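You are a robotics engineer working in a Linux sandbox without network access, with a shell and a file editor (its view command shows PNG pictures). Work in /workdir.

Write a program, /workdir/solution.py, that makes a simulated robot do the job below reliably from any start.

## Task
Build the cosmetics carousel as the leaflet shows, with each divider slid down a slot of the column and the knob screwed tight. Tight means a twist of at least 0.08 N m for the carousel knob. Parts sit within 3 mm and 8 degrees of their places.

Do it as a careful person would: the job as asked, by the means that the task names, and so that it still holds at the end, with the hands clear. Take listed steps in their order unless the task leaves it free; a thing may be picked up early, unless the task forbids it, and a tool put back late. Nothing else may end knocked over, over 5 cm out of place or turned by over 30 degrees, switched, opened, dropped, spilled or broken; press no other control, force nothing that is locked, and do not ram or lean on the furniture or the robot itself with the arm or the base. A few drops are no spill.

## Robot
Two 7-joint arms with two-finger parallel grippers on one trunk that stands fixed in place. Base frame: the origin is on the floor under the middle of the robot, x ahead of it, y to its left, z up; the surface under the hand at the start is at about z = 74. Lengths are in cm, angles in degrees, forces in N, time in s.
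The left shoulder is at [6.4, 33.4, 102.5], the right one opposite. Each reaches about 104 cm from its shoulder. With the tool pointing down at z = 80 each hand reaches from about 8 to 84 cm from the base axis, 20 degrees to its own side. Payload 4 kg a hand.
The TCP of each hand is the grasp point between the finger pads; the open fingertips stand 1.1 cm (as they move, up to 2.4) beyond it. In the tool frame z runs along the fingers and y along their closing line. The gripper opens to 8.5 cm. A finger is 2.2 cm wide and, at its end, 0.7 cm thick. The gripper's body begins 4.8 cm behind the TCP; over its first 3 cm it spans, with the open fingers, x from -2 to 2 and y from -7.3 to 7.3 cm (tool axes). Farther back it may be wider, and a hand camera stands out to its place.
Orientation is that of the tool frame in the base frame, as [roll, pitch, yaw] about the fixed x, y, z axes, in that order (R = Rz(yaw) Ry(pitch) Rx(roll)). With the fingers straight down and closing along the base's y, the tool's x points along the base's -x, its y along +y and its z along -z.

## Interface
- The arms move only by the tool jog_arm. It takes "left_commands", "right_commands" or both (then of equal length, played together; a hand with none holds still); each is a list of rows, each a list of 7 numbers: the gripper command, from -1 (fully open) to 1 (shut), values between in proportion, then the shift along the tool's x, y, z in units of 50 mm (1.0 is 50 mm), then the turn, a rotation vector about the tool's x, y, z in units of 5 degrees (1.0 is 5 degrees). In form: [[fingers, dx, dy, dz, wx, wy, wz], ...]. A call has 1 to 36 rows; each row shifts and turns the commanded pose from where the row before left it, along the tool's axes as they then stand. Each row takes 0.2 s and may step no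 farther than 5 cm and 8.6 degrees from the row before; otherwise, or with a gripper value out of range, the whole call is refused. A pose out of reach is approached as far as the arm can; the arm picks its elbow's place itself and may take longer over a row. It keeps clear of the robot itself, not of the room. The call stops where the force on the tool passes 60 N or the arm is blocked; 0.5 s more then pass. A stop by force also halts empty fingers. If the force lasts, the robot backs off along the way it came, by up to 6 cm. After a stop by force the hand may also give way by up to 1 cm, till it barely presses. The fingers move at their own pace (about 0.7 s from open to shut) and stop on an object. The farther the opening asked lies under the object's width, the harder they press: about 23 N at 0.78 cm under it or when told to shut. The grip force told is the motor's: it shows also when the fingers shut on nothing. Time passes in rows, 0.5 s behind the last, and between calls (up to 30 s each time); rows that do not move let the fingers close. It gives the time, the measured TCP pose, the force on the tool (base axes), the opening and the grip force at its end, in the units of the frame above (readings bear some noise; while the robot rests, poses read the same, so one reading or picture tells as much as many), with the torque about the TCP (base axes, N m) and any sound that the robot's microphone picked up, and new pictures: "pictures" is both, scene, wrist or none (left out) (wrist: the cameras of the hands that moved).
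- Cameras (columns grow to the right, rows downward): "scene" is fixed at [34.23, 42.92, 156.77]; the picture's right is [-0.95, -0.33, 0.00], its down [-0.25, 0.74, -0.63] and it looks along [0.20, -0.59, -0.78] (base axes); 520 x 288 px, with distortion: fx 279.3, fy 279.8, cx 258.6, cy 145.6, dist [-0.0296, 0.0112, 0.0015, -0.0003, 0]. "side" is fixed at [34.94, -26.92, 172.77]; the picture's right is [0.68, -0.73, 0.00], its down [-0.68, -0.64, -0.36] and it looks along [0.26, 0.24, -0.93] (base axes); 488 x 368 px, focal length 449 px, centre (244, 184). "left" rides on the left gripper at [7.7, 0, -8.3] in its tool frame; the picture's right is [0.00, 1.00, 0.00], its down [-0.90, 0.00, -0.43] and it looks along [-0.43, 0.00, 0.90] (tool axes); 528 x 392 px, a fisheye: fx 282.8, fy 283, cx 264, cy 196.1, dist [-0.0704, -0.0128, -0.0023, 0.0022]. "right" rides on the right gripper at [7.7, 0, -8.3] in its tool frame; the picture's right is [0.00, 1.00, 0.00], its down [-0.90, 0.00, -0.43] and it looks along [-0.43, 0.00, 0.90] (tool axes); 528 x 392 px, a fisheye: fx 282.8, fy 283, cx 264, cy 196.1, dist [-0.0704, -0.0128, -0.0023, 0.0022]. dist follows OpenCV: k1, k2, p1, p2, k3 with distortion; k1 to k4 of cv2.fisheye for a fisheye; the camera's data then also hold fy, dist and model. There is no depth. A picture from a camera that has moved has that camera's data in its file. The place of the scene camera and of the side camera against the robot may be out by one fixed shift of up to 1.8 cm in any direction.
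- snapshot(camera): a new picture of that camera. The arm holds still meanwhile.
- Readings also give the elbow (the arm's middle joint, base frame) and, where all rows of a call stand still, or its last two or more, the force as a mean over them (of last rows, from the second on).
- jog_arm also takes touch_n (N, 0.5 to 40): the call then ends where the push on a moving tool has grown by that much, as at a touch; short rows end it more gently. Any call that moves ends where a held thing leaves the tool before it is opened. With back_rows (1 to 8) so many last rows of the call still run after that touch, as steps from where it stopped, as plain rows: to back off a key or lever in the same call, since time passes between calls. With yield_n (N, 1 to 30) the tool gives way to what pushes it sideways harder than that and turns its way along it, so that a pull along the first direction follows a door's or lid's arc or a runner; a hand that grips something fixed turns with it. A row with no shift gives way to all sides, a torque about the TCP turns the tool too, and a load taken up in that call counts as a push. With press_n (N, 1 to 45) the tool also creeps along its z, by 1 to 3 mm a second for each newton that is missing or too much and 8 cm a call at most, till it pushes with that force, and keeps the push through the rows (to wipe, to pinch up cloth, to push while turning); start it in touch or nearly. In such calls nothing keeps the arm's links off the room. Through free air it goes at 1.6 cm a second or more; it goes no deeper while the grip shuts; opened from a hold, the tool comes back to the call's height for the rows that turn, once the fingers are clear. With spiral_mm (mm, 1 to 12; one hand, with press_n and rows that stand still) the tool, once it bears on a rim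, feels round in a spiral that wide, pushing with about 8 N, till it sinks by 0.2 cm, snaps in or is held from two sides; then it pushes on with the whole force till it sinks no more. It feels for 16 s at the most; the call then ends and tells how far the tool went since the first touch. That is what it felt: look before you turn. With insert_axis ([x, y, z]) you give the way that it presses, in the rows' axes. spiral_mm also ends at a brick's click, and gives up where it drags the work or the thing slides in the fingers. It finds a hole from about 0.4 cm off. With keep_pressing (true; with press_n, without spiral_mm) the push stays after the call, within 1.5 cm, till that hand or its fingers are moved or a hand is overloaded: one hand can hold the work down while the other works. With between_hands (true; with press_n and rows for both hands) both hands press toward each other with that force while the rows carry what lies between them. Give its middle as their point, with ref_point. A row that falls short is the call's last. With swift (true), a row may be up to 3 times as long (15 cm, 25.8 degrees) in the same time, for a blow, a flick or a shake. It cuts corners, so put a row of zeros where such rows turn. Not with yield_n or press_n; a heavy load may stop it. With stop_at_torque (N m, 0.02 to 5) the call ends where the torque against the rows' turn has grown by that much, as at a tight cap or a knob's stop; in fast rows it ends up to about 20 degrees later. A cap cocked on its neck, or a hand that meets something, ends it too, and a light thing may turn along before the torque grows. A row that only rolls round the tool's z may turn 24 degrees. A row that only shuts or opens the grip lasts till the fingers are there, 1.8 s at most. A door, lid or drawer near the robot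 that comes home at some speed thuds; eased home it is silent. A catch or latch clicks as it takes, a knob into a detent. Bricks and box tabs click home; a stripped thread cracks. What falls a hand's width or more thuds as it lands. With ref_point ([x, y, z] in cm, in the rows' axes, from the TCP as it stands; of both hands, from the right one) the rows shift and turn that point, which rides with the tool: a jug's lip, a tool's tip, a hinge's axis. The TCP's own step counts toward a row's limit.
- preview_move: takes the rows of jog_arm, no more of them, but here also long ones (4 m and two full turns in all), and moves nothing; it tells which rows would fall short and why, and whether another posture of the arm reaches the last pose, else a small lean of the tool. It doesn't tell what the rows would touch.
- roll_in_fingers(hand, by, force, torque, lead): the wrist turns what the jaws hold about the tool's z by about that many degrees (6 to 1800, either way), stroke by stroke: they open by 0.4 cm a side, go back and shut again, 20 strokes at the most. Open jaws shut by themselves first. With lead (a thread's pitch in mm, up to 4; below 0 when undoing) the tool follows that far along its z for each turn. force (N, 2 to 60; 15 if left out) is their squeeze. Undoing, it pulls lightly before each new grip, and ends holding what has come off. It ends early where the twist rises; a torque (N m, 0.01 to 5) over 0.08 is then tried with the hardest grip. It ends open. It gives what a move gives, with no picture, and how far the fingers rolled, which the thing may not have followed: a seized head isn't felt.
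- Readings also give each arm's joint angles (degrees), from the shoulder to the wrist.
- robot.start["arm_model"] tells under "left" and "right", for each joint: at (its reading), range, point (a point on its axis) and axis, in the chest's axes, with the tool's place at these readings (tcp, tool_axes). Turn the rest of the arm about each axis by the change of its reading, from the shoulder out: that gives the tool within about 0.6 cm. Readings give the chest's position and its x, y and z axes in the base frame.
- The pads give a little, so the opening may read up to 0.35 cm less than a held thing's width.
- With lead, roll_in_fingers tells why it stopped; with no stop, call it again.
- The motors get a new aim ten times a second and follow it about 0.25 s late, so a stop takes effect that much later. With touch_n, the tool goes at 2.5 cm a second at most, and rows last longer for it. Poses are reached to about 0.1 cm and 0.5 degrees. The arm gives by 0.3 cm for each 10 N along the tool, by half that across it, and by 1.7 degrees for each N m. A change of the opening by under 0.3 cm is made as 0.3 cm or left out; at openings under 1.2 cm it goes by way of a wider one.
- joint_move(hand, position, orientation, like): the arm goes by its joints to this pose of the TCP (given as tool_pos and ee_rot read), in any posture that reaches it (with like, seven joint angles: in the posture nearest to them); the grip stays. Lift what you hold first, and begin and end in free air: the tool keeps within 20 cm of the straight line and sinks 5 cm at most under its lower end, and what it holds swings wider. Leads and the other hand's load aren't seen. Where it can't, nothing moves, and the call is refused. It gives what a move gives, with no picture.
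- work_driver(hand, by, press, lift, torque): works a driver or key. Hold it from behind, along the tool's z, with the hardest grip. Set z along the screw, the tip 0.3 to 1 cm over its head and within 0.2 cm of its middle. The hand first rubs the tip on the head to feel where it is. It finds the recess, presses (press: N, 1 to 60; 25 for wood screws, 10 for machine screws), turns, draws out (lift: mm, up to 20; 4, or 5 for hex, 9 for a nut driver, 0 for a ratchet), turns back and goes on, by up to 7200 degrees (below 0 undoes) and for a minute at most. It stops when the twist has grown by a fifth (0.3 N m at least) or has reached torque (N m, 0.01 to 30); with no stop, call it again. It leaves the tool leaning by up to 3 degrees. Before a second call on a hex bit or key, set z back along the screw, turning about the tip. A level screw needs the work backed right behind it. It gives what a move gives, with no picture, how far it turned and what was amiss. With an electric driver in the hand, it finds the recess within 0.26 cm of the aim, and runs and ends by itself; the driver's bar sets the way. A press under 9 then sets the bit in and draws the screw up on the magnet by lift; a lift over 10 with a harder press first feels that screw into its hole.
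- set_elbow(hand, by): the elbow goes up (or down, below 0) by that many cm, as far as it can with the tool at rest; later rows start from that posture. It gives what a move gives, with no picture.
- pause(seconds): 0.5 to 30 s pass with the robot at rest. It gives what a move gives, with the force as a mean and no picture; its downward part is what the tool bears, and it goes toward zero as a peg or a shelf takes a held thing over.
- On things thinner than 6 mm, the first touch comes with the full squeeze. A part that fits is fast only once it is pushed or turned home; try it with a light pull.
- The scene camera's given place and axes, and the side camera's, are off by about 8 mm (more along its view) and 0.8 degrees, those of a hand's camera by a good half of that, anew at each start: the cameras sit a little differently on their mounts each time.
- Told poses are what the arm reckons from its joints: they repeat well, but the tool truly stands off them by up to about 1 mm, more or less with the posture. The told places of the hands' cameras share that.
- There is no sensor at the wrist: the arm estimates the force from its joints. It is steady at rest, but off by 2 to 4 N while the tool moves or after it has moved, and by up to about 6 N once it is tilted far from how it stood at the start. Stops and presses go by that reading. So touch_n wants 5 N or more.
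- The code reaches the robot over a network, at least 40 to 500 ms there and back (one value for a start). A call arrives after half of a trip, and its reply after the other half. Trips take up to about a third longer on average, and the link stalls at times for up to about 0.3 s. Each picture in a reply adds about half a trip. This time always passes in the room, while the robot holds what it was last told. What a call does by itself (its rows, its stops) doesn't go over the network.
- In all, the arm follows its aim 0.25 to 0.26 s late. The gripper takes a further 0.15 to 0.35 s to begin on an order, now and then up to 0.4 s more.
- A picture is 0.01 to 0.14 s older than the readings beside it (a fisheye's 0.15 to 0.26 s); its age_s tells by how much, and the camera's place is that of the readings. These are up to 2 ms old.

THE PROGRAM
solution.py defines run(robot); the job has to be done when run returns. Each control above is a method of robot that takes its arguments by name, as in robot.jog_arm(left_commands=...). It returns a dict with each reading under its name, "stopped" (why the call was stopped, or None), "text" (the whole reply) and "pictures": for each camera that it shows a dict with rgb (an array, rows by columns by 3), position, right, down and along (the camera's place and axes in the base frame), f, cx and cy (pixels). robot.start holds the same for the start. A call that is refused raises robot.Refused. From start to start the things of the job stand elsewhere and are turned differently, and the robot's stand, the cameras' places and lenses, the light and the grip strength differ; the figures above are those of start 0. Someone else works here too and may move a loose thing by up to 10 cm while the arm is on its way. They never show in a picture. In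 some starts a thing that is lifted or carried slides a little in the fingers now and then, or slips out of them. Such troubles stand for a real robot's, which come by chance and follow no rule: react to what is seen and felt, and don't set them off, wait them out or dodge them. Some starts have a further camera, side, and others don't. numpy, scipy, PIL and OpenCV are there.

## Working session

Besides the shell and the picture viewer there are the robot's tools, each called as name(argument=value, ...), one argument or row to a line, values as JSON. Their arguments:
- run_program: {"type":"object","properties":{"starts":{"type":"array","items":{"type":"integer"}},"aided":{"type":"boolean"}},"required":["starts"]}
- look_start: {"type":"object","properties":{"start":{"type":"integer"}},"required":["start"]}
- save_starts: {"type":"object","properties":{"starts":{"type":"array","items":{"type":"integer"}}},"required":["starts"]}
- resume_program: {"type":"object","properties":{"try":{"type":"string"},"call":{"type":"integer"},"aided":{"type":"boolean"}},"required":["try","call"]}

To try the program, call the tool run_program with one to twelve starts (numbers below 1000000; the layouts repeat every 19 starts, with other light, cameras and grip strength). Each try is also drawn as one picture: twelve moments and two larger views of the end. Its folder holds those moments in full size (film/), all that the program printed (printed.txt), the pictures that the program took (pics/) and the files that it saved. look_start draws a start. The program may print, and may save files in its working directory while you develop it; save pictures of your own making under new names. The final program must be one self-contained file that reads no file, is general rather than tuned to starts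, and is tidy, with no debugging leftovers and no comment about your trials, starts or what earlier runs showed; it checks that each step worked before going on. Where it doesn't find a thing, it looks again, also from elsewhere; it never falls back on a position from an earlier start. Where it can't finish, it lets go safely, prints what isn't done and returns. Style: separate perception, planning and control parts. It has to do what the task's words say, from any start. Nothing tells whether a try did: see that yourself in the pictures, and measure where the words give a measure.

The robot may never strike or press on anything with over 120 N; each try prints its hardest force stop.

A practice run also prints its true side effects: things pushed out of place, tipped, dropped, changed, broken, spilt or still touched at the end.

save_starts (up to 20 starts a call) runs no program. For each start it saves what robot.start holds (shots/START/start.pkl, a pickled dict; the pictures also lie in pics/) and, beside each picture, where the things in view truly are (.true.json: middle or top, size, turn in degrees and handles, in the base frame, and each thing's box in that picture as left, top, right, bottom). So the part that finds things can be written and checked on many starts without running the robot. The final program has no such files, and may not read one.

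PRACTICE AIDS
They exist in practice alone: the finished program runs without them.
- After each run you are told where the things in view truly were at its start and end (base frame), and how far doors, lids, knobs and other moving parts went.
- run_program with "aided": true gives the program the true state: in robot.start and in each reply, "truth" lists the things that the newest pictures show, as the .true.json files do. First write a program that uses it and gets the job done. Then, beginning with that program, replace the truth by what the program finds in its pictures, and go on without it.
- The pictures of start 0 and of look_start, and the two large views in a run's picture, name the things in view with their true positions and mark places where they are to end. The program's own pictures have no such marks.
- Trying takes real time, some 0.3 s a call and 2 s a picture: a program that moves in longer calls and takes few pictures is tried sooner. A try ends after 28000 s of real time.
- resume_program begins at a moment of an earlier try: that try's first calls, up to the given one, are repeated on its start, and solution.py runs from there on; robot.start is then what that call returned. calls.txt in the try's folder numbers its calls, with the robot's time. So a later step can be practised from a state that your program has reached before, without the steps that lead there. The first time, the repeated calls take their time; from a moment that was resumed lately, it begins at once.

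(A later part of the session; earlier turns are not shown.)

```bash
cd /workdir; cat src/26_scene.py; cat src/30_reach.py
```

```text
# ==================================================================================================
# Perception: the scene, and the part in the hand
# ==================================================================================================

MOST_SWING = 5.5  # of a divider in its slot; this takes its middle 3 mm aside
SEAT_DOUBT = (0.05, 0.05, 0.01, 0.1, 0.1, 1.5)
TURN_DOUBT = np.array([0.05, 0.05, 0.01, 0.1, 0.1, 4.0])
ROD_DOUBT = np.array([0.2, 0.2, 0.015, 0.1, 0.1, 0.1])


def agrees(a, b, gap, rise, tilt):
    """Whether two poses of a thing agree in level place, height and the line of their axes."""
    upright = abs(a[:3, 2] @ b[:3, 2]) > np.cos(np.radians(tilt))
    return level_gap(a, b) < gap and abs(a[2, 3] - b[2, 3]) < rise and upright


class Cloth:
    """The room that cloth takes beside the board: from where the views agree on a cloth's colour
    at the table, upward as far as they don't show anything else."""

    def __init__(self, views, board):
        self.low, self.cell = np.array([20.0, -90.0, board.position[2] + 1.0]), 1.5
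        volume = Volume(views, self.low, self.low + (94, 180, 46), self.cell)
        (blue, shown), (pink, _) = volume.tally("blue"), volume.tally("pink")
        taken = np.maximum(blue, pink) >= 0.55 * shown - 0.1
        along = (volume.points[:, :, 0] - board.position) @ board.pose[:3, 1]
        base = taken[:, :, 0] & (shown[:, :, 0] > 1.5) & (np.abs(along) > BOARD.half[1])
        taken[:, :, 0] = ndimage.binary_opening(base)
        taken = np.logical_and.accumulate(taken, axis=2)
        self.field = np.full(taken.shape, 99.0)
        if taken.any():
            self.field = (ndimage.distance_transform_edt(~taken) - 0.6) * self.cell

    def distance(self, points):
        cells = np.moveaxis((points - self.low) / self.cell, -1, 0)
        return ndimage.map_coordinates(self.field, cells, order=1, mode="nearest")


class Scene:
    """What is known of the things on the table. A part that is held or lost isn't among them."""

    def __init__(self):
        self.things, self.scenery, self.built = {}, [], []
        self.table, self.survey_views = TABLE_GUESS, []

    def others(self, *names):
        return [thing for thing in self.things.values() if thing.name not in names]

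    def distance(self, points, ignore=(), most=4.0):
        """How far points are from the nearest surface, up to a limit."""
        gaps = np.minimum(points[:, 2] - self.table, most)
        for cloth in self.scenery[1:]:
            gaps = np.minimum(gaps, cloth.distance(points))
        low, high = points.min(0) - most, points.max(0) + most
        for thing in self.others(*ignore):
            nearest = np.clip(thing.position, low, high)
            if np.linalg.norm(thing.position - nearest) < thing.shape.radius:
                local = (points - thing.position) @ thing.pose[:3, :3]
                near = np.flatnonzero(np.all(np.abs(local) < thing.shape.half + most, axis=1))
                gaps[near] = np.minimum(gaps[near], thing.shape.distance(local[near]))
        return gaps

    def bare(self, points):
        """From 0 to 1 for points at table height: did the survey show bare table there?"""
        return np.max([lookup(view.clear() * view.likeness("table"), view.project(points))
                       for view in self.survey_views], axis=0)

    # ------------------------------------------------------------------------------- loose things

    def find_setting(self, views):
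        """Finds the board, the leaflet and the cloth. Returns whether the board was seen."""
        volume = Volume(views, (28, -66, self.table + 0.4), (112, 66, self.table + 2), 0.75)
        for name, shape in (("board", BOARD), ("leaflet", LEAFLET)):
            others = self.others(name)
            guesses = volume.guesses(shape, RESTS[shape], [self.table], others)
            thing, _ = pursue(name, shape, guesses, views, others)
            if thing:
                self.things[name] = thing
        if "board" not in self.things:
            return False
        board = self.things["board"]
        board.pose = upright_at([*board.position[:2], self.table + BOARD.half[2]], board.pose)
        self.scenery = [self.things.get("leaflet", board), Cloth(views, board)]
        self.survey_views = views
        return True

    def find_parts(self, names, views):
        """Searches all round the board for parts, the large ones first."""
        volume = self.volume(views, self.things["board"].position - (3, 0, 0), (36, 56), 0.75)
        for name in sorted(names, key=lambda name: -PARTS[name][0].radius + 9 * (name == "column")):
            thing = self.search(name, volume)
            if thing and name in DIVIDERS and not self.built and abs(thing.axis[2]) > 0.98:
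                place = upright_at(thing.position - (DIVIDER.half[2] - 0.9) * UP, thing.pose)
                self.things[f"holder of {name}"] = Thing(f"holder of {name}", HOLDER, place)

    def volume(self, views, middle, half, cell):
        low, high = middle[:2] - half, middle[:2] + half
        top = max(self.floors(middle, max(half))) + 9.5
        return Volume(views, (*low, self.table + 0.3), (*high, top), cell, self.scenery)

    def floors(self, middle, reach):
        """The heights at which a part may rest near a point: the table's, and the carousel's."""
        tops = [self.table + height for name, height in FLOORS.items() if name in self.built]
        return [self.table + 0.6] + (tops[-2:] if self.by_carousel(middle, reach + 8) else [])

    def search(self, name, volume, hints=()):
        """Looks for a part in a volume, first in its usual rests, and notes it if it is there."""
        shape, others = PARTS[name][0], self.others(name)
        middle = volume.points.mean((0, 1, 2))
        floors, best = self.floors(middle, middle[1] - volume.low[1]), (None, 0.0)
        propped = floors + [self.table + 2.4]
        for rests, levels in ((RESTS[shape], floors), (RESTS[shape] + TUMBLES[shape], propped)):
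            guesses = [place for place in volume.guesses(shape, rests, levels, others)
                       if self.upholds(Thing(name, shape, place))]
            found = pursue(name, shape, [*hints, *guesses], volume.views, others)
            best, hints = found if found[1] > 1.1 * best[1] else best, ()
            if best[1] > SURE:
                break
        return self.note(*best)

    def upholds(self, thing):
        """Whether there is something for a thing to rest on."""
        return self.distance(thing.skin(), [thing.name]).min() < 1.6

    def note(self, thing, score):
        """Takes a find into the scene if it is to be believed, and returns it."""
        if score <= LIKELY or not self.upholds(thing):
            return None
        if angle_between(thing.axis, UP) < 2.5:
            thing.pose[:3, :3] = turn_onto(thing.axis, UP) @ thing.pose[:3, :3]
        self.things[thing.name] = thing
        return thing

    def refind(self, name, views):
        """Finds a part anew in close views, where it was or near by, or else forgets it."""
        old = self.things.pop(name)
        thing, score = identify(name, old.shape, [old.pose], views, self.others())
        if score > SURE and old.shape is not KNOB:
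            return self.note(thing, score)
        return self.search(name, self.volume(views, old.position, (15, 15), 0.5), [old.pose])

    # ------------------------------------------------------------------------------- the carousel

    def by_carousel(self, point, reach):
        return "foot" in self.built and level_gap(self.things["foot"].pose, pose(point)) < reach

    def on_rod(self, thing):
        """Whether a part stands upright round the rod."""
        return "foot" in self.built and agrees(thing.pose, self.things["foot"].pose, 1.0, 10, 15)

    def slots(self):
        """The poses of a divider in each of the column's slots."""
        middle = at_height(self.things["column"].pose, self.table + PARTS[DIVIDERS[0]][1])
        return middle @ QUARTERS @ pose([-SLOT_RADIUS, 0, 0])

    def built_dividers(self):
        return [self.things[name] for name in self.built if name in DIVIDERS]

    def is_filled(self, slot):
        return any(level_gap(slot, divider.pose) < 2 for divider in self.built_dividers())

    def seats(self, name):
        """The poses that a part may take in the carousel."""
        shape, height = PARTS[name]
        if "foot" not in self.things:
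            return SPINS[:0]
        if shape is DIVIDER:
            return np.array([slot for slot in self.slots() if not self.is_filled(slot)])
        middle = at_height(pose(self.things["foot"].position), self.table + height)
        return middle @ (SPINS if shape.round else QUARTERS)

    def seat_of(self, name):
        """The seat in which a part is known to lie, or None."""
        if name not in self.things:
            return None
        place, gap = self.things[name].pose, 0.28 if name in DIVIDERS else 0.4
        seats = [seat for seat in self.seats(name) if agrees(place, seat, gap, 0.45, 6)]
        return max(seats, key=lambda seat: seat[:3, 0] @ place[:3, 0], default=None)

    def shows(self, name, seat, height, views):
        """Whether the views show a part at its seat, and not stuck up to a height over it."""
        supports = []
        for rise in [0, *np.arange(0.6, height + 0.15, 0.6)]:
            thing = Thing(name, PARTS[name][0], raised(seat, rise))
            thing, support = fit(thing, views, SEAT_DOUBT, self.others(name), 6)
            supports.append(support if level_gap(thing.pose, seat) < 0.45 else 0.0)
        return supports[0] > max(LIKELY, max(supports) - 0.03)

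    def move_carousel(self, motion):
        for name in self.built:
            self.things[name] = self.things[name].moved(motion @ self.things[name].pose)

    def find_rod(self, views):
        """Corrects the carousel's place by the tip of its rod. Returns whether that was seen."""
        place = raised(self.things["foot"].pose, FOOT.half[2] - ROD_TIP.half[2])
        tip, others = Thing("rod", ROD_TIP, place), self.others("foot")
        rough, _ = scan(tip, views, ROD_DOUBT, others)
        found, support = fit(rough, views, ROD_DOUBT, others, prior=place)
        if support > 2 * LIKELY:
            self.move_carousel(pose((found.position - tip.position) * [1, 1, 0]))
        return support > 2 * LIKELY

    def find_body(self, views):
        """Looks round about for the carousel's topmost large part. Returns whether it was seen."""
        guide = self.things[[name for name in self.built if name in GUIDES][-1]]
        reach, others = np.array([15, 15, guide.shape.half[2]]), self.others(*self.built)
        volume = Volume(views, guide.position - reach, guide.position + reach, 0.5, self.scenery)
        guesses = volume.guesses(guide.shape, RESTS[guide.shape][:1], [volume.low[2]], others)
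        thing, score = pursue(guide.name, guide.shape, [guide.pose, *guesses], views, others)
        if score > LIKELY:
            self.move_carousel(pose((thing.position - guide.position) * [1, 1, 0]))
        return score > LIKELY

    def find_turn(self, views):
        """Corrects how far the column, with the dividers in it, has turned about the rod."""
        middle = pose(self.things["foot"].position)
        names = [name for name in self.built if not self.things[name].shape.round]
        for angles, blur in ((spread(44, 2), 2), (spread(3, 0.5), 0)) if names else ():
            motions, score = middle @ spins(angles) @ inverse(middle), -1e-3 * np.abs(angles)
            for view, name in itertools.product(views, names):
                points, tangents = self.things[name].visible_edges(view, self.others(name))
                score += view.backing(motions @ self.things[name].pose, points, tangents, blur)
            self.move_carousel(motions[score.argmax()])

    def find_filled(self, views):
        """Corrects which slots are filled, as the column looks the same after a quarter turn.
        Returns whether there was anything to correct."""
        dividers, others = self.built_dividers(), self.others(*DIVIDERS)
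        if not dividers:
            return False
        filled = np.array([self.is_filled(slot) for slot in self.slots()])
        supports = [fit(Thing("divider", DIVIDER, slot), views, SEAT_DOUBT, others)[1]
                    for slot in self.slots()]
        best = np.argsort(supports + LIKELY * filled)[-len(dividers):]
        for divider, slot in zip(dividers, self.slots()[best]):
            divider.pose = slot
        return not filled[best].all()

    def fit_swing(self, divider, views):
        """Fits a divider that may have swung about its head, as far as the slot's play allows."""
        head, others = pose(apply(divider.pose, DIVIDER_HEAD * X)), self.others(divider.name)
        places = head @ spins(spread(14, 1)) @ inverse(head) @ divider.pose
        scores = sum(view.backing(places, *divider.visible_edges(view, others), 1)
                     for view in views)
        return fit(divider.moved(places[scores.argmax()]), views, SEAT_DOUBT, others)

    def find_askew(self, views):
        """Looks for a built-in divider that stands askew to the column. The worst one counts as
        loose again, and its name is returned."""
        def swing(divider):
            return abs(wrap(bearing_of(divider.pose[:3, 0]) - bearing_of(seen.pose[:3, 0]), 90))

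        column, others = self.things["column"], self.others("column")
        seen, sureness = fit(scan(column, views, TURN_DOUBT, others)[0], views, SEAT_DOUBT, others)
        fits = [self.fit_swing(divider, views) for divider in self.built_dividers()]
        clear = [divider for divider, support in fits if min(support, sureness) > 1.5 * LIKELY]
        worst = max(clear, key=swing, default=None)
        if worst is None or swing(worst) < MOST_SWING:
            return None
        column.pose, self.things[worst.name] = upright_at(column.position, seen.pose), worst
        self.built.remove(worst.name)
        return worst.name

    def find_carousel(self, views):
        """Finds the carousel anew. Returns whether it was seen."""
        if not self.find_rod(views):
            if not self.find_body(views):
                return False
            self.find_rod(views)
        self.find_turn(views)
        return True


def explained(thing, view, others):
    """How many separate spots of edge, beside its own colour, a thing explains in a view, less
    those that it lacks. Spots count the more, the rarer their direction is."""
    points, tangents = thing.visible_edges(view, others)
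    if len(points) < 8:
        return 0.0
    marks = Marks(view, thing.pose, points, tangents, 2.5)
    spots = 1 / (np.linalg.norm(marks.pixels - marks.pixels[:, None], axis=2) < 2.5).sum(1)
    weights = spots / np.sqrt((marks.normals @ marks.normals.T) ** 8 @ spots)
    sides = marks.pixels + np.array([[[3]], [[-3]]]) * marks.normals
    coloured = 0.4 + 0.6 * lookup(view.likeness(thing.shape.colour), sides).max(0)
    evidence = marks.misses(thing.pose, 2.0)[1] * coloured - CHANCE
    return spots.sum() * np.average(evidence, weights=weights)


def find_in_hand(held, view, others):
    """Fits a held thing, given in the tool's frame. The jaws fix it along their closing line, but
    it may have slid between them, most likely downward, or swung about the pads."""
    others = [other.moved(inverse(view.tool) @ other.pose) for other in others]
    down = unit(-view.tool[2, :3] * [1, 0, 1])
    across, pivot, view = np.cross(Y, down), apply(inverse(held.pose), PADS), view.in_tool_frame()

    def oddness(places):
        slide = places[..., :3, :3] @ pivot + places[..., :3, 3] - PADS
        angle = np.degrees(np.arccos(np.clip(places[..., :3, 2] @ held.axis, -1, 1)))
        fall = slide @ down
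        return (np.log1p(np.square(fall / np.where(fall > 0, 0.5, 0.2)))
                + 1.7 * np.log1p(np.square(slide @ across / 0.15))
                + 1.7 * np.log1p(np.square(angle / 2.5)))

    slides, rough = grid(np.arange(-1.2, 3.4, 0.15), spread(0.9, 0.15)) @ [down, across], []
    for angle in (*spread(6, 1.5), *range(-45, -8, 3), *range(9, 46, 3)):
        swung = pose(PADS, turn(angle * Y)) @ pose(-PADS) @ held.pose
        places = shifted(np.tile(swung, (len(slides), 1, 1)), slides)
        points, tangents = held.moved(shifted(swung, 0.5 * down)).visible_edges(view, others, 400)
        evidence = view.backing(places, points, tangents, 2) / (len(points) + 30)
        score = 60 * evidence - oddness(places)
        rough.append((score.max(), places[score.argmax()]))
    starts = [shifted(held.pose, fall * down) for fall in (0, 0.3, 0.6, 0.9, 1.2)]
    starts += [place for _, place in sorted(rough, key=lambda entry: -entry[0])[:5]]
    doubt = np.diag([0, 0.03, 0, 0.4, 0.75, 0.4])
    swing = np.radians(np.cross(0.75 * Y, held.position - PADS))
    doubt[:3, [0, 2, 4]] = np.c_[0.04 * across, 0.2 * down, swing]
    fits = [fit(held.moved(place), [view], doubt, others)[0] for place in starts]
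    return max(fits, key=lambda thing: explained(thing, view, others) - oddness(thing.pose))


# ==================================================================================================
# Planning
# ==================================================================================================


class Reach:
    """What one arm can do, reckoned with its elbow up."""

    def __init__(self, side, start):
        joints = np.array(start["arm_model"][side]["point"], float)
        chest = pose(start["chest position"], np.array(start["chest axes"], float).T)
        self.shoulder = apply(chest, joints[1])
        self.upper, self.fore = (np.linalg.norm(joints[i + 2] - joints[i]) for i in (1, 3))

    def to_wrist(self, tool):
        return tool[..., :3, 3] - TOOL_LENGTH * tool[..., :3, 2] - self.shoulder

    def azimuth(self, tool):
        return bearing_of(self.to_wrist(tool))

    def posture(self, tool):
        """For tool poses: the reach that is left, and in degrees the upper arm's lean from upright
        and the wrist's bend and twist."""
        way = self.to_wrist(tool)
        length = np.linalg.norm(way, axis=-1)
        rise = np.arcsin(way[..., 2] / length)
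        upper, fore = (np.arccos(np.clip((a * a + length ** 2 - b * b) / (2 * a * length), -1, 1))
                       for a, b in ((self.upper, self.fore), (self.fore, self.upper)))
        slope = (rise - fore)[..., None]
        forearm = unit(way * [1, 1, 0]) * np.cos(slope) + UP * np.sin(slope)
        x, y, z = (np.sum(forearm * tool[..., :3, axis], -1) for axis in range(3))
        angles = np.degrees([np.pi / 2 - rise - upper, np.arccos(z), np.arctan2(y, x)])
        return self.upper + self.fore - length, *angles

    def strain(self, tool):
        """A cost for tool poses that grows toward the arm's limits and is infinite beyond."""
        spare, lean, bend, twist = self.posture(tool)
        across = -np.sign(self.shoulder[1]) * self.azimuth(tool)
        excesses = ((5 - spare, 4), (14 - lean, 30), (bend - 90, 100), (30 - bend, 100),
                    (across - 56, 100))
        cost = (twist / 130) ** 4 + sum(np.maximum(over, 0) ** 2 / ease for over, ease in excesses)
        within = ((spare > 1.0) & (spare < 45) & (lean > 0) & (bend < 110) & (np.abs(twist) < 158)
                  & (across < 75))
        return np.where(within, cost, np.inf)

    def sweep(self, start, azimuth, waypoints, step, turn_step=8.0):
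        """The tool poses, one for each row, that lead through the waypoints, easing at each. The
        hand turns the way that keeps its twist in range, from the start's unwrapped azimuth."""
        poses, place, angles = [], start[:3, 3], np.r_[azimuth, facing_angles(start[:3, :3])[1:]]
        for waypoint in waypoints:
            goal = facing_angles(waypoint[:3, :3])
            near = angles[0] if abs(wrap(goal[0] - angles[0])) < 12 else self.azimuth(waypoint)
            goal[0] = near + wrap(goal[0] - near)
            shift, change = waypoint[:3, 3] - place, goal - angles
            turned = np.hypot(*change[:2]) + abs(change[2])
            rows = max(np.linalg.norm(shift) / step, turned / turn_step)
            shares = np.ones(int(rows) + (2 if rows > 1 else 1))
            shares[[0, -1]] = 0.5
            for share in np.cumsum(shares) / shares.sum():
                poses.append(pose(place + share * shift, facing(*(angles + share * change))))
            place, angles = waypoint[:3, 3], goal
        return poses
```

```bash
cd /workdir; cat dev/w4.py dev/twist.py dev/p1.py dev/p2.sh dev/l.sh dev/mk.sh; ls runs | tail -30; diff -r cache/src_016 src | head -300
```

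```text
from cs import *
from p1 import FA,fa
run='026_start1001'; C=[c for c in cases([run],['refind']) if c['call'] in (241,258,275)]
st=calls(run)[0][2]
for c in C:
    S=c['scene']; V=c['views']; S.survey_views=[v for k,v in run_views(run).items() if k<=6] if c is C[0] else C[0]['scene'].survey_views
    cams={v.side:v.cam for v in S.survey_views}; arms=[FA(h,st,cams[h]) for h in('left','right')]; PL=Planner(S,arms)
    th=S.refind('knob',V); print(c['id'],th.position.round(2),th.axis.round(2),'low',th.skin()[:,2].min().round(2))
    G=list(PL.grasps(th)); goal=PL.standing(th)
    print(goal.places[::24,:3,3])
    for pinch,place,tools in G:
        if abs((place[:3,:3]@pinch.axis)[2])>0.1: continue
        for t in tools:
            o=[]
            for a in arms:
                E_=PL.ends(a,inverse(t)@place,pinch,goal); i,ce=PL.best_end('knob',pinch,*E_)
                o.append('%s %.1f end %.1f/%.1f'%(a.side[0],0.5*PL.effort(a,t,6),E_[1].min(),ce))
            print(fa(t),t[:3,3].round(2),'crowd %.1f'%PL.crowding('knob',t,pinch),'room %.2f'%PL.room(t,opening_for(pinch)),o)
    if c is C[1]: break
_T={'n':0,'fake':False,'knob':0,'force':None,'checks':0}
_init=Builder.__init__
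def __init(s,robot):
    _init(s,robot); _T['on']=int(abs(robot.start['left_tool_pos'][0])*100)%3>0; _P('HOOKS',_T['on'])
Builder.__init__=__init
_rel=Builder.release
def _release(s,arm,place):
    if _T['on'] and arm.held.name in DIVIDERS and arm.plan.goal.final:
        _T['n']+=1
        if _T['n']==3 and arm.load.position[2]<place[2,3]+0.6:
            mid=pose(place[:3,3]); _P('TWIST')
            arm.move(*[mid@pose(rotation=spin(a))@inverse(mid)@arm.pose for a in (1.5,3.2)],step=0.3)
            _T['fake']=True
    return _rel(s,arm,place)
Builder.release=_release
_sh=Scene.shows
def _shows(s,*a):
    r=_sh(s,*a); f,_T['fake']=_T['fake'],False
    return r or f
Scene.shows=_shows
_ii=Builder.is_in
def _is_in(s,arm,*a):
    r=_ii(s,arm,*a); _P('is_in',r)
    if arm.held.name=='knob' and _T['on']:
        _T['knob']+=1
        if _T['knob']==1: arm.feel_for_hole(3); _P('FORCED MISS'); return False
    return r
Builder.is_in=_is_in
_wrap(Scene,'find_askew',lambda r,s,v:'ASKEW %s %s'%(r,[(t['name'][-7:],t['yaw']) for t in _S['truth'] if 'divider' in t['name'] or 'column' in t['name']]))
_adv2=Builder.advance
def _advance2(s,name):
    if _tm.time()-_S['t0']>3000: print('harness time cap'); raise _Stop
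    _adv2(s,name)
Builder.advance=_advance2
# planner dry run on cached surveys
from sv import *
class FA:
    def __init__(s,side,st,cam):
        s.side=side; s.reach=Reach(side,st); s.camera=cam; s.opening=s.width=OPEN; s.held=None; s.park()
    def park(s): s.pose=pose([44,50 if s.side=='left' else -50,101],facing(0)); s.azimuth=0
    def sweep(s,w,step=4.5,ts=8.): return s.reach.sweep(s.pose,s.azimuth,w,step,ts)
    def go(s,T): s.pose=T; a=s.reach.azimuth(T); s.azimuth=a+wrap(facing_angles(T[:3,:3])[0]-a)
def scene_of(n):
    st,cams,views,T=survey_log(n); P,C=pickle.load(open(f'cache/{n}.pkl','rb')); S=Scene()
    for k,p in P.items(): S.things[k]=Thing(k,PARTS[k][0] if k in PARTS else {'board':BOARD,'leaflet':LEAFLET}.get(k,HOLDER),p)
    c=Cloth.__new__(Cloth); c.__dict__=C; S.scenery=[S.things['leaflet'],c]; S.survey_views=views
    k=S.things['knob']; tk=[t for t in T if t.name=='knob'][0]
    k.pose=pose(tk.position,{13:turn([0,73,0]),5:spin(60)@turn([0,90,0])}.get(n%19,turn([tk.tilt,0,0])))
    return S,[FA(h,st,cams[h]) for h in('left','right')]
fa=lambda T:'%d/%d'%tuple(facing_angles(T[:3,:3])[:2].round())
if __name__=='__main__':
  for n in eval(sys.argv[1]):
    S,arms=scene_of(n); PL=Planner(S,arms); out=[]; t0=time.time()
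    def travel(a,T):
        w=PL.route(a,T)
        if w is None: out.append('NOROUTE')
        a.go(T)
    for name in PARTS:
        for k in range(4):
            p=PL.next_move(name,None,k)
            if not p: out.append(name+' NOPLAN'); break
            a=p.arm; a.opening=a.width=opening_for(p.pinch)
            for o in arms:
                if o is not a: T=o.pose; az=o.azimuth; o.park(); G=o.pose; o.pose=T; o.azimuth=az; travel(o,G)
            for T in PL.peeks(a,p.tool,S.things[name]): travel(a,T)
            th=S.things.pop(name); pl=min(equivalents(th),key=lambda q:np.linalg.norm(apply(q,np.array(p.pinch.anchor,float))-p.tool[:3,3])+9*np.linalg.norm(q[:3,:3]@p.pinch.axis-p.tool[:3,1]))
            a.held=th.moved(p.hold); a.width=p.pinch.width; a.go(raised(p.tool,3))
            E_=PL.ends(a,a.held.pose,p.pinch,p.goal); end=E_[0][PL.best_end(name,p.pinch,*E_)[0]]
            if p.goal.final:
                top=raised(end,p.goal.rise+1.2-p.pinch.drop); f=S.things['foot'].position
                pts=np.array([[f[0],f[1],z] for z in(86.5,87.2,88)]); ss=PL.sights(a,top,pts)
                for T in ss: travel(a,T)
                if len(ss)<2: out.append('ONESIGHT')
            else: travel(a,raised(end,3))
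            S.things[name]=th.moved(raised(end,-p.pinch.drop)@a.held.pose); a.held=None; a.width=a.opening; a.go(raised(end,p.goal.rise+2 if p.goal.final else 5))
            if name[:3] in("col","kno") or not p.goal.final and name!="foot": out.append(f"{name[:3]}{a.side[0].upper()} {fa(p.tool)}>{fa(end)}"+('' if p.goal.final else '@%d,%d'%tuple(end[:2,3])))
            if p.goal.final or name=='foot': S.built.append(name); break
    print(n%19,round(time.time()-t0),' '.join(out),flush=True)
(python3 $1 "range(19,29)" $2 > /tmp/a1 2>&1 & python3 $1 "range(29,38)" $2 > /tmp/a2 2>&1; wait); cat /tmp/a1 /tmp/a2
# l.sh run from to : condensed log between call numbers
awk -v a=$2 -v b=$3 '{n=substr($2,2)+0; if(n>=a && n<=b) print}' runs/$1/out.txt | grep -vE "look #|${4:-. jog_ . [0-9]+  \[.*[^d]..........$}|lower left|rod True|aim seat|HUNT" | sed -E 's/^ *[0-9.]+ //; s/ +/ /g; s/\[ /[/g; s/ \]/]/g; s/, /,/g; s/stopped in row.*the force on the tool changed.*/TOUCH/; s/\{.touch_n.: 7.0\}/T/; s/\. jog_ //; s/ j \[[^]]*\]//; s/.insert_axis[^}]*\}//' | awk '{k=$1 $2; if($2=="id"){ if(k!=pk && last) print last; if(k!=pk||$3>bs){last=$0;bs=$3} } else {if(last)print last; last=""; print}; pk=k}' | cut -c1-170
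# usage: mk.sh [python settings]  -> solution.py with recorder
cd /workdir; (cat src/*.py; echo; echo "$1"; cat dev/rec.py; [ -n "$2" ] && cat $2) > solution.py; python3 -c "import ast;ast.parse(open('solution.py').read())" && python3 -m pyflakes solution.py 2>/dev/null | head
015_start41
015_start42
016_start100
016_start102
016_start104
016_start105
017_start106
017_start108
017_start109
017_start114
017_start115
017_start117
018_start101
018_start103
018_start107
018_start110
018_start111
018_start112
018_start113
018_start116
018_start118
025_start101
026_start1000
026_start1001
026_start1002
026_start101
026_start1023
026_start1064
026_start1084
026_start111
diff -r cache/src_016/12_models.py src/12_models.py
48c48,49
< SLOT_RADIUS = 4.4
---
> # How far a seated divider's middle is from the rod, and from its own head.
> SLOT_RADIUS, DIVIDER_HEAD = 4.4, 3.2
diff -r cache/src_016/22_camera.py src/22_camera.py
23c23
<         shifts = grid(spread(1.2, 0.15), spread(1.2, 0.15), spread(1.2, 0.3)) + eye[:3, 3]
---
>         shifts = apply(self.told_mount, grid(spread(1.8, 0.15), spread(1.8, 0.15), spread(3, 0.3)))
31c31,33
<             marks = [Marks(view, place, points, tangents, reach, rising=True) for view in views]
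---
>             seen = views[0].in_frame(views[0].project(apply(place, points)), reach + 2)
>             marks = [Marks(view, place, points[seen], tangents[seen], reach, rising=True)
>                      for view in views]
diff -r cache/src_016/26_scene.py src/26_scene.py
4a5
> MOST_SWING = 5.5  # of a divider in its slot; this takes its middle 3 mm aside
5a7
> TURN_DOUBT = np.array([0.05, 0.05, 0.01, 0.1, 0.1, 4.0])
147c149
<         return "foot" in self.built and agrees(thing.pose, self.things["foot"].pose, 0.5, 10, 15)
---
>         return "foot" in self.built and agrees(thing.pose, self.things["foot"].pose, 1.0, 10, 15)
153a156,158
>     def built_dividers(self):
>         return [self.things[name] for name in self.built if name in DIVIDERS]
> 
155,156c160
<         return any(level_gap(slot, self.things[name].pose) < 2
<                    for name in self.built if name in DIVIDERS)
---
>         return any(level_gap(slot, divider.pose) < 2 for divider in self.built_dividers())
172,173c176,177
<         place = self.things[name].pose
<         seats = [seat for seat in self.seats(name) if agrees(place, seat, 0.4, 0.45, 6)]
---
>         place, gap = self.things[name].pose, 0.28 if name in DIVIDERS else 0.4
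>         seats = [seat for seat in self.seats(name) if agrees(place, seat, gap, 0.45, 6)]
222,228c226,262
<         """Corrects which slots are filled, as the column looks the same after a quarter turn."""
<         names, others = [name for name in self.built if name in DIVIDERS], self.others(*DIVIDERS)
<         if names:
<             scores = [fit(Thing("divider", DIVIDER, slot), views, SEAT_DOUBT, others)[1]
<                       + 0.1 * self.is_filled(slot) for slot in self.slots()]
<             for name, slot in zip(names, self.slots()[np.argsort(scores)[::-1]]):
<                 self.things[name].pose = slot
---
>         """Corrects which slots are filled, as the column looks the same after a quarter turn.
>         Returns whether there was anything to correct."""
>         dividers, others = self.built_dividers(), self.others(*DIVIDERS)
>         if not dividers:
>             return False
>         filled = np.array([self.is_filled(slot) for slot in self.slots()])
>         supports = [fit(Thing("divider", DIVIDER, slot), views, SEAT_DOUBT, others)[1]
>                     for slot in self.slots()]
>         best = np.argsort(supports + LIKELY * filled)[-len(dividers):]
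>         for divider, slot in zip(dividers, self.slots()[best]):
>             divider.pose = slot
>         return not filled[best].all()
> 
>     def fit_swing(self, divider, views):
>         """Fits a divider that may have swung about its head, as far as the slot's play allows."""
>         head, others = pose(apply(divider.pose, DIVIDER_HEAD * X)), self.others(divider.name)
>         places = head @ spins(spread(14, 1)) @ inverse(head) @ divider.pose
>         scores = sum(view.backing(places, *divider.visible_edges(view, others), 1)
>                      for view in views)
>         return fit(divider.moved(places[scores.argmax()]), views, SEAT_DOUBT, others)
> 
>     def find_askew(self, views):
>         """Looks for a built-in divider that stands askew to the column. The worst one counts as
>         loose again, and its name is returned."""
>         def swing(divider):
>             return abs(wrap(bearing_of(divider.pose[:3, 0]) - bearing_of(seen.pose[:3, 0]), 90))
> 
>         column, others = self.things["column"], self.others("column")
>         seen, sureness = fit(scan(column, views, TURN_DOUBT, others)[0], views, SEAT_DOUBT, others)
>         fits = [self.fit_swing(divider, views) for divider in self.built_dividers()]
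>         clear = [divider for divider, support in fits if min(support, sureness) > 1.5 * LIKELY]
>         worst = max(clear, key=swing, default=None)
>         if worst is None or swing(worst) < MOST_SWING:
>             return None
>         column.pose, self.things[worst.name] = upright_at(column.position, seen.pose), worst
>         self.built.remove(worst.name)
>         return worst.name
diff -r cache/src_016/32_plan.py src/32_plan.py
71a72,78
> def blindness(plan):
>     """A cost for a grip at which the camera looks along a divider's head, and so can hardly tell
>     how the divider hangs."""
>     x, y, _ = apply(inverse(plan.hold), plan.arm.camera.mount[:3, 3])
>     return max(3 - np.hypot(x - DIVIDER_HEAD, y), 0)
> 
> 
213a221
>                     cost += blindness(plan) if goal.final and thing.shape is DIVIDER else 0
diff -r cache/src_016/50_job.py src/50_job.py
5a6,8
> # How far each shape is led onto the rod or into its slot at first, and how far it has to get.
> ENTRY_DEPTHS = {**{shape: (1.2, 0.6) for shape, _ in PARTS.values()},
>                 DIVIDER: (1.2, 0.9), KNOB: (0.9, 0.17)}
29c32
<         self.tight = False
---
>         self.reseats, self.tight = 0, False
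249c252,253
<         if not scene.find_carousel([self.look_at_hold(arm, tool) for tool in sights]):
---
>         views = [self.look_at_hold(arm, tool) for tool in sights]
>         if not scene.find_carousel(views):
254a259,260
>         if name in DIVIDERS and scene.find_filled(views):
>             raise Trouble("the column has turned")
261c267
<         depth, needed = (0.9, 0.3) if name == "knob" else (1.2, 0.6)
---
>         depth, needed = ENTRY_DEPTHS[arm.held.shape]
270c276
<         return self.is_in(arm, entry, needed)
---
>         return self.is_in(arm, entry)
272,273c278,279
<     def is_in(self, arm, entry, depth):
<         """Whether the held part's lower end is seen to be so far down the rod or the slot."""
---
>     def is_in(self, arm, entry):
>         """Whether the held part's lower end is seen to be well down the rod or the slot."""
276c282,283
<         nose = np.array([3.2 if shape is DIVIDER else 0, 0, -shape.half[2]])
---
>         ahead, leeway = (DIVIDER_HEAD, 0.55) if shape is DIVIDER else (0.0, 1.0)
>         nose = np.array([ahead, 0, -shape.half[2]])
278c285
<         return arm.grips() and way[2] < -depth and np.hypot(*way[:2]) < 0.55
---
>         return arm.grips() and -way[2] > ENTRY_DEPTHS[shape][1] and np.hypot(*way[:2]) < leeway
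284c291
<                 or self.is_in(arm, entry, 0.6))
---
>                 or self.is_in(arm, entry))
291a299,300
>             if screwed and arm.grips():
>                 arm.unscrew()  # the thread may have caught all the same
296a306
>             self.scene.find_carousel(views)
299a310,319
>         if name in DIVIDERS:
>             self.check_dividers(views)
> 
>     def check_dividers(self, views):
>         """When the last divider is in: has one that was knocked askew meanwhile set anew."""
>         if len(self.scene.built_dividers()) == len(DIVIDERS) - 1 and self.reseats < len(DIVIDERS):
>             name = self.scene.find_askew(views)
>             if name:
>                 print(f"The {name} stands askew and is set anew.")
>                 self.reseats += 1
```

```bash
cd /workdir; for r in 026_start1000 026_start1002 026_start1064 026_start111 026_start101 026_start1023 026_start1084; do echo == $r; grep -n "FORCED MISS" runs/$r/out.txt | head -2; done; n=$(grep -n "FORCED MISS" runs/026_start1000/out.txt | head -1 | cut -d: -f1); sed -n "$((n-14)),$((n+30))p" runs/026_start1000/out.txt | cut -c1-260
```

```text
== 026_start1000
472: 500.6 c283 FORCED MISS
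== 026_start1002
524: 637.0 c310 FORCED MISS
== 026_start1064
429: 471.3 c251 FORCED MISS
== 026_start111
== 026_start101
507: 644.4 c305 FORCED MISS
== 026_start1023
479: 517.4 c285 FORCED MISS
== 026_start1084
 474.8 c277  hand d[-0.01 -0.    0.01] rot[0.1 0.2 0. ] world [41.57 -1.64 90.96] t0 TRUE [41.6, -1.6, 90.9] y82.0 t0
 474.8 c277  rod True stack [43.08 -0.15 81.  ] TRUE [43.1, -0.1, 81.0] y69.0 t0
 474.8 c277  turn column [43.08 -0.15 81.4 ] tilt0.0 az0 yaw-179.5 TRUE [43.1, -0.1, 81.4] y-90.0 t0
 474.8 c277 aim seat [43.08 -0.15 88.25]
 477.3 c278   . jog_ r 4  [43.05, -0.17, 92.73] F [-1.3, -1.4, -2.0] w 2.75 j [46 31  8 87 -4 62  7]  
 477.3 c279  look #98 [43.05 -0.17 92.73] [45.   0.2 -0.1]
 477.3 c279  hand d[ 0.05 -0.   -0.03] rot[-0.   0.9 -0. ] world [43.08 -0.14 90.94] t1 TRUE [43.1, -0.1, 90.8] y82.0 t0
 481.1 c280   . jog_ r 15 {'touch_n': 7.0} [43.08, -0.2, 90.95] F [-1.2, -1.9, -0.6] w 2.75 j [46 33  7 88 -4 60  7] stopped in row 12 (right hand): the force on the tool changed by as much as was asked; the 
 482.6 c281   . jog_ r 6 {'touch_n': 7.0} [43.08, -0.2, 90.95] F [-1.1, -1.9, -0.8] w 2.75 j [46 33  7 88 -4 60  7] stopped in row 4 (right hand): the force on the tool changed by as much as was asked; the  
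 482.6 c281  lower left 0.56
 482.6 c282  look #99 [43.08 -0.2  90.95] [45.1 -0.4 -0.3]
 482.6 c282  hand d[ 0.03  0.   -0.05] rot[-0.   0.2  0. ] world [43.12 -0.17 89.21] t0 TRUE [43.1, -0.2, 89.0] y82.0 t0
 482.6 c282 is_in True
 500.6 c283   . jog_ r 3 {'press_n': 8.0, 'insert_axis': [0.0069812602979615525, -0.00523583623467467, 0.99996192328687], 'spiral_mm': 3} [43.1, -0.18, 90.93] F [-4.7, -5.7, 7.7] w 2.75 j [45 33  6 88 -4 60  6]  TEXT right joints allow a turn about the tool's 
 500.6 c283 FORCED MISS
 514.5 c284   . roll r 0 {'by': -900, 'force': 15, 'torque': 0.44999999999999996, 'lead': -1.25} [43.12, -0.18, 90.93] F [0.0, -0.2, 0.7] w 4.12 j [40 33 -3 88  2 60 33] the twist at the wrist rose to the torque asked for TEXT fingers rolled: -29.0 strokes: 2 
 528.8 c285   . roll r 0 {'by': -900, 'force': 15, 'torque': 0.44999999999999996, 'lead': -1.25} [43.13, -0.18, 90.95] F [-0.5, -0.5, -0.7] w 4.12 j [ 32  34 -14  88  10  60  69] the twist at the wrist rose to the torque asked for TEXT fingers rolled: -31.0 st
 542.9 c286   . roll r 0 {'by': -900, 'force': 15, 'torque': 0.44999999999999996, 'lead': -1.25} [43.11, -0.19, 90.95] F [0.2, 0.2, -1.7] w 4.12 j [ 26  35 -25  88  16  61 101] the twist at the wrist rose to the torque asked for TEXT fingers rolled: -17.0 stro
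 557.2 c287   . roll r 0 {'by': -900, 'force': 15, 'torque': 0.44999999999999996, 'lead': -1.25} [43.09, -0.23, 90.96] F [0.0, -0.6, 0.5] w 4.12 j [ 21  37 -34  88  22  62 130] the twist at the wrist rose to the torque asked for TEXT fingers rolled: -23.0 stro
 570.6 c288   . roll r 0 {'by': -900, 'force': 15, 'torque': 0.44999999999999996, 'lead': -1.25} [43.09, -0.25, 90.97] F [0.0, -0.7, -0.7] w 4.12 j [ 16  40 -43  87  29  64 157] the twist at the wrist rose to the torque asked for TEXT fingers rolled: -16.0 str
 570.6 c288 TROUBLE the knob doesn't come off its thread
 571.8 c289   . jog_ l 3  [43.86, 49.94, 101.1] F [0.1, 3.1, 1.1] w 5.84 j [-1 17 31 95 -9 70 34]  
 573.0 c290   . jog_ r 1  [43.09, -0.25, 90.97] F [0.1, -0.5, -0.8] w 5.0 j [ 16  40 -43  87  29  64 157]  
 574.2 c291   . jog_ r 3  [43.09, -0.25, 90.97] F [0.1, -0.7, -0.9] w 5.0 j [ 16  40 -43  87  29  64 157]  
 574.2 c291 HUNT knob
 574.2 c291  rod False stack [43.08 -0.15 81.  ] TRUE [43.1, -0.2, 81.0] y69.0 t0
 574.2 c291  id 0.00 None TRUE [43.1, -0.1, 86.6] y-64.0 t0
 574.2 c291  id 0.00 None TRUE [43.1, -0.2, 89.0] y82.0 t0
 574.2 c291  id 0.00 None TRUE [43.1, -0.2, 89.0] y82.0 t0
 574.2 c291  id 0.00 None TRUE [43.1, -0.2, 89.0] y82.0 t0
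 574.2 c291  id 0.00 None TRUE [43.1, -0.2, 89.0] y82.0 t0
 574.2 c291 TROUBLE the knob isn't to be found
 578.9 c292   . jog_ l 3  [43.86, 49.94, 101.1] F [0.1, 3.1, 1.0] w 5.84 j [-1 17 31 95 -9 70 34]  
 580.5 c293   . jog_ r 3  [43.09, -0.25, 90.97] F [0.0, -0.7, -0.7] w 8.53 j [ 16  40 -43  87  29  64 157]  
 580.5 c293 HUNT knob
 580.5 c293  id 0.00 None TRUE [43.1, -0.2, 89.0] y82.0 t0
 580.5 c293  id 0.00 None TRUE [43.1, -0.2, 89.0] y82.0 t0
 580.5 c293 TROUBLE the knob isn't to be found
 583.9 c294   . jog_ l 3  [43.86, 49.94, 101.1] F [0.1, 3.1, 1.0] w 5.84 j [-1 17 31 95 -9 70 34]  
 585.1 c295   . jog_ r 3  [43.09, -0.25, 90.97] F [0.0, -0.6, -0.9] w 8.53 j [ 16  40 -43  87  29  64 157]  
 585.1 c295 HUNT knob
 585.1 c295  id 0.00 None TRUE [43.1, -0.2, 89.0] y82.0 t0
 585.1 c295  id 0.00 None TRUE [43.1, -0.2, 89.0] y82.0 t0
 585.1 c295 TROUBLE the knob isn't to be found
 588.4 c296   . jog_ l 3  [43.86, 49.94, 101.1] F [0.2, 3.1, 1.0] w 5.84 j [-1 17 31 95 -9 70 34]  
```

```bash
cd /workdir; n=$(grep -n "FORCED MISS" runs/026_start1064/out.txt | head -1 | cut -d: -f1); sed -n "$((n-10)),$((n+90))p" runs/026_start1064/out.txt | grep -v " id \|look #" | cut -c1-250
```

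```text
 447.8 c246   . jog_ r 4  [36.07, 10.52, 92.93] F [-0.3, 0.1, -2.5] w 2.76 j [ 42  38 -23  78  15  67  -6]  
 447.8 c247  hand d[ 0.02  0.   -0.01] rot[-0.1  0.4  0. ] world [36.06 10.51 90.93] t1 TRUE [36.1, 10.6, 90.9] y124.0 t0
 451.9 c248   . jog_ r 15 {'touch_n': 7.0} [36.15, 10.51, 91.03] F [-0.1, 1.5, 2.5] w 2.76 j [ 42  39 -22  80  15  65  -6] stopped in row 13 (right hand): the force on the tool changed by as much as was asked; the 
 453.5 c249   . jog_ r 5 {'touch_n': 7.0} [36.15, 10.52, 91.02] F [-1.5, 0.5, 8.4] w 2.76 j [ 43  39 -22  80  15  65  -7]  
 453.5 c249  lower left 0.43
 453.5 c250  hand d[ 0.04  0.   -0.06] rot[-0.   0.6  0. ] world [36.16 10.54 89.09] t1 TRUE [36.1, 10.5, 89.0] y123.0 t0
 453.5 c250 is_in True
 471.3 c251   . jog_ r 3 {'press_n': 8.0, 'insert_axis': [0.008726535498373936, 0.0017452619091421345, 0.9999604000354533], 'spiral_mm': 3} [35.96, 10.52, 90.97] F [6.1, 3.1, 7.1] w 2.76 j [ 43  38 -22  81  15  64  -8]  TEXT right joints allow a turn
 471.3 c251 FORCED MISS
 492.7 c252   . roll r 0 {'by': -900, 'force': 15, 'torque': 0.44999999999999996, 'lead': -1.25} [35.75, 10.01, 90.7] F [-0.2, 1.6, 0.6] w 0.0 j [ 36  41 -35  81  24  66  44] the grip shut on nothing TEXT fingers rolled: -117.0 strokes: 2 stopped: th
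 494.9 c253   . roll r 0 {'by': -900, 'force': 15, 'torque': 0.44999999999999996, 'lead': -1.25} [35.75, 10.01, 90.7] F [-0.2, 1.6, 0.7] w 0.0 j [ 36  41 -35  81  24  66  44] the jaws are shut, and hold nothing TEXT fingers rolled: 0.0 strokes: 0 sto
 497.0 c254   . roll r 0 {'by': -900, 'force': 15, 'torque': 0.44999999999999996, 'lead': -1.25} [35.75, 10.01, 90.7] F [-0.2, 1.6, 0.6] w 0.0 j [ 36  41 -35  81  24  66  44] the jaws are shut, and hold nothing TEXT fingers rolled: 0.0 strokes: 0 sto
 499.1 c255   . roll r 0 {'by': -900, 'force': 15, 'torque': 0.44999999999999996, 'lead': -1.25} [35.75, 10.01, 90.7] F [-0.2, 1.6, 0.6] w 0.0 j [ 36  41 -35  81  24  66  44] the jaws are shut, and hold nothing TEXT fingers rolled: 0.0 strokes: 0 sto
 501.2 c256   . roll r 0 {'by': -900, 'force': 15, 'torque': 0.44999999999999996, 'lead': -1.25} [35.75, 10.01, 90.7] F [-0.3, 1.6, 0.6] w 0.0 j [ 36  41 -35  81  24  66  44] the jaws are shut, and hold nothing TEXT fingers rolled: 0.0 strokes: 0 sto
 501.2 c256 TROUBLE the knob doesn't come off its thread
 502.4 c257   . jog_ l 3  [43.93, 49.94, 101.06] F [-0.9, 1.4, 0.4] w 5.77 j [-2 18 30 94 -9 71 34]  
 504.1 c258   . jog_ r 1  [35.76, 10.0, 90.7] F [0.0, 1.4, 0.4] w 5.04 j [ 36  41 -35  81  24  66  44]  
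 505.3 c259   . jog_ r 3  [35.76, 10.0, 90.7] F [0.0, 1.3, 0.5] w 5.04 j [ 36  41 -35  81  24  66  44]  
 505.3 c259 HUNT knob
 507.5 c260   . jog_ r 8  [35.68, 13.02, 99.97] F [0.0, -0.1, -1.5] w 8.5 j [ 26  29 -38  87   8  52  28]  
 509.5 c262   . jog_ r 6  [27.77, 3.97, 95.01] F [0.5, 1.5, 0.5] w 8.5 j [ 16  18 -43 114   2  36  33]  
 511.9 c264   . jog_ r 8  [35.74, 1.01, 94.94] F [-1.3, -0.8, 0.5] w 8.5 j [ 32  27 -25  93  12  63   0]  
 511.9 c265  rod False stack [36.14 10.49 81.  ] TRUE [31.6, 10.6, 81.0] y163.0 t0
 511.9 c265  rod False stack [31.59 10.63 81.  ] TRUE [31.6, 10.6, 81.0] y163.0 t0
 511.9 c265  turn column [31.59 10.63 81.4 ] tilt0.0 az0 yaw131.0 TRUE [31.6, 10.6, 81.4] y132.0 t180
 511.9 c265 plan knob right [31.66 10.61 90.88] [65.5 -0.   0. ] final=True
 517.1 c266   . jog_ r 5  [31.67, 6.12, 99.87] F [-1.4, 0.1, 1.2] w 5.04 j [ 39  26 -27  84  12  72  -2]  
 518.9 c268   . jog_ r 5  [31.68, 10.64, 95.97] F [-1.2, -0.4, -0.5] w 5.04 j [ 44  33 -26  80  15  70  -6]  
 518.9 c269 plan knob right [31.67 10.62 90.91] [65.3 -0.   0. ] final=True
 521.9 c270   . jog_ r 5  [31.65, 10.58, 92.91] F [-1.8, 0.5, -0.1] w 5.04 j [ 44  35 -25  84  16  65  -7]  
 524.1 c271   . jog_ r 8 {'touch_n': 7.0} [31.69, 10.68, 90.83] F [-0.2, 0.9, 1.5] w 5.04 j [ 44  36 -25  85  16  62  -7]  
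 524.1 c271  lower left -0.08
 526.1 c272   . jog_ r 1  [31.71, 10.67, 90.86] F [0.3, -0.6, 1.0] w 2.73 j [ 44  36 -25  85  16  62  -8]  
 536.0 c273   . roll r 0 {'by': -900, 'force': 15, 'torque': 0.44999999999999996, 'lead': -1.25} [31.64, 10.48, 91.42] F [-0.8, -0.3, -2.5] w 2.73 j [ 25  53 -71  85  50  78 167] it has come off its thread and is still held TEXT fingers rolled: -200.
 542.6 c274   . jog_ r 30  [31.66, 10.46, 92.95] F [0.1, 0.7, -1.9] w 2.73 j [ 45  34 -23  84  14  64  -5]  
 544.5 c275   . jog_ r 6  [31.68, 10.44, 96.39] F [0.5, -0.1, -1.3] w 2.73 j [ 45  32 -24  80  13  70  -4]  
 546.4 c276   . jog_ r 6  [27.14, 4.69, 92.64] F [1.0, 0.6, -2.8] w 2.73 j [ 47  25 -19  99  10  57 -25]  
 546.4 c277  hand d[-0.04  0.01 -0.  ] rot[ 0.1 -0.1  0. ] world [27.07  4.61 90.83] t0 TRUE [27.0, 4.7, 90.8] y101.0 t0
 548.9 c278   . jog_ r 5  [30.13, 9.16, 92.56] F [-0.1, -0.5, -0.3] w 2.73 j [ 48  32 -18  88  11  62 -24]  
 548.9 c279  hand d[-0.02 -0.    0.01] rot[ 0.1 -0.2  0. ] world [30.05  9.07 90.74] t0 TRUE [30.0, 9.1, 90.7] y101.0 t0
 548.9 c279  rod True stack [31.61 10.57 81.  ] TRUE [31.6, 10.6, 81.0] y163.0 t0
 548.9 c279  turn column [31.61 10.57 81.4 ] tilt0.0 az0 yaw131.0 TRUE [31.6, 10.6, 81.4] y132.0 t180
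 548.9 c279 aim seat [31.61 10.57 88.25]
 551.4 c280   . jog_ r 4  [31.49, 10.79, 92.75] F [-1.9, -1.2, -0.8] w 2.73 j [ 49  34 -18  84  11  64 -24]  
 551.4 c281  hand d[ 0.01 -0.    0.01] rot[0.  0.5 0. ] world [31.42 10.71 90.92] t0 TRUE [31.4, 10.7, 90.9] y101.0 t0
 555.7 c282   . jog_ r 15 {'touch_n': 7.0} [31.73, 10.67, 90.88] F [-0.3, 0.9, 0.6] w 2.73 j [ 49  35 -18  85  12  61 -24] stopped in row 14 (right hand): the force on the tool changed by as much as was asked; the 
 557.0 c283   . jog_ r 5 {'touch_n': 7.0} [31.73, 10.67, 90.88] F [-0.3, 0.9, 0.6] w 2.73 j [ 49  35 -18  85  12  61 -24] stopped in row 4 (right hand): the force on the tool changed by as much as was asked; the  
 557.0 c283  lower left 0.45
 557.0 c284  hand d[ 0.03 -0.01 -0.03] rot[ 0.   0.3 -0. ] world [31.67 10.61 89.08] t0 TRUE [31.6, 10.6, 89.0] y101.0 t0
 557.0 c284 is_in True
 621.0 c285   . roll r 0 {'by': 900, 'force': 15, 'torque': 0.15, 'lead': 1.25} [31.7, 10.57, 90.68] F [0.5, -0.8, -0.8] w 4.13 j [  76   36   28   87  -19   62 -169]  TEXT fingers rolled: 890.0 strokes: 6
 693.2 c286   . roll r 0 {'by': 900, 'force': 15, 'torque': 0.15, 'lead': 1.25} [31.69, 10.6, 90.46] F [-0.1, -1.1, 0.2] w 4.13 j [  78   36   30   88  -20   62 -169]  TEXT fingers rolled: 900.0 strokes: 6
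 741.9 c287   . roll r 0 {'by': 900, 'force': 15, 'torque': 0.15, 'lead': 1.25} [31.72, 10.61, 90.34] F [0.4, -0.7, 0.6] w 4.17 j [ 52  35 -12  87   7  59 -28] the twist at the wrist rose to the torque asked for TEXT fingers rolled: 361.0 strokes: 5 
 743.1 c288   . jog_ r 1  [31.72, 10.61, 90.34] F [0.4, -0.7, 0.7] w 5.04 j [ 52  35 -12  87   7  59 -28]  
 744.9 c289   . jog_ r 6  [31.75, 10.58, 91.83] F [0.2, -0.5, -0.6] w 5.04 j [ 51  34 -14  85   9  62 -21]  
 745.7 c290   . jog_ r 1  [31.75, 10.58, 91.84] F [0.2, -0.4, -0.7] w 5.04 j [ 51  34 -14  85   9  62 -21]  
 747.5 c291   . jog_ r 6  [31.73, 10.64, 96.89] F [-1.3, 0.4, -2.0] w 5.08 j [ 51  31 -14  80   8  70 -21]  
 749.3 c293   . jog_ r 5  [28.78, 7.58, 100.79] F [-0.5, 0.5, -1.1] w 5.04 j [ 50  24 -15  84   6  73 -21]  
 749.3 c294  shows True [31.61 10.57 88.25] TRUE [31.6, 10.6, 88.3] y102.0 t0
 753.6 c295   . jog_ r 17  [43.93, -50.05, 101.17] F [-1.4, 0.9, 0.8] w 5.04 j [-11  17  18  94  -5  70  30]  
 754.5 c296 END real 3479
```

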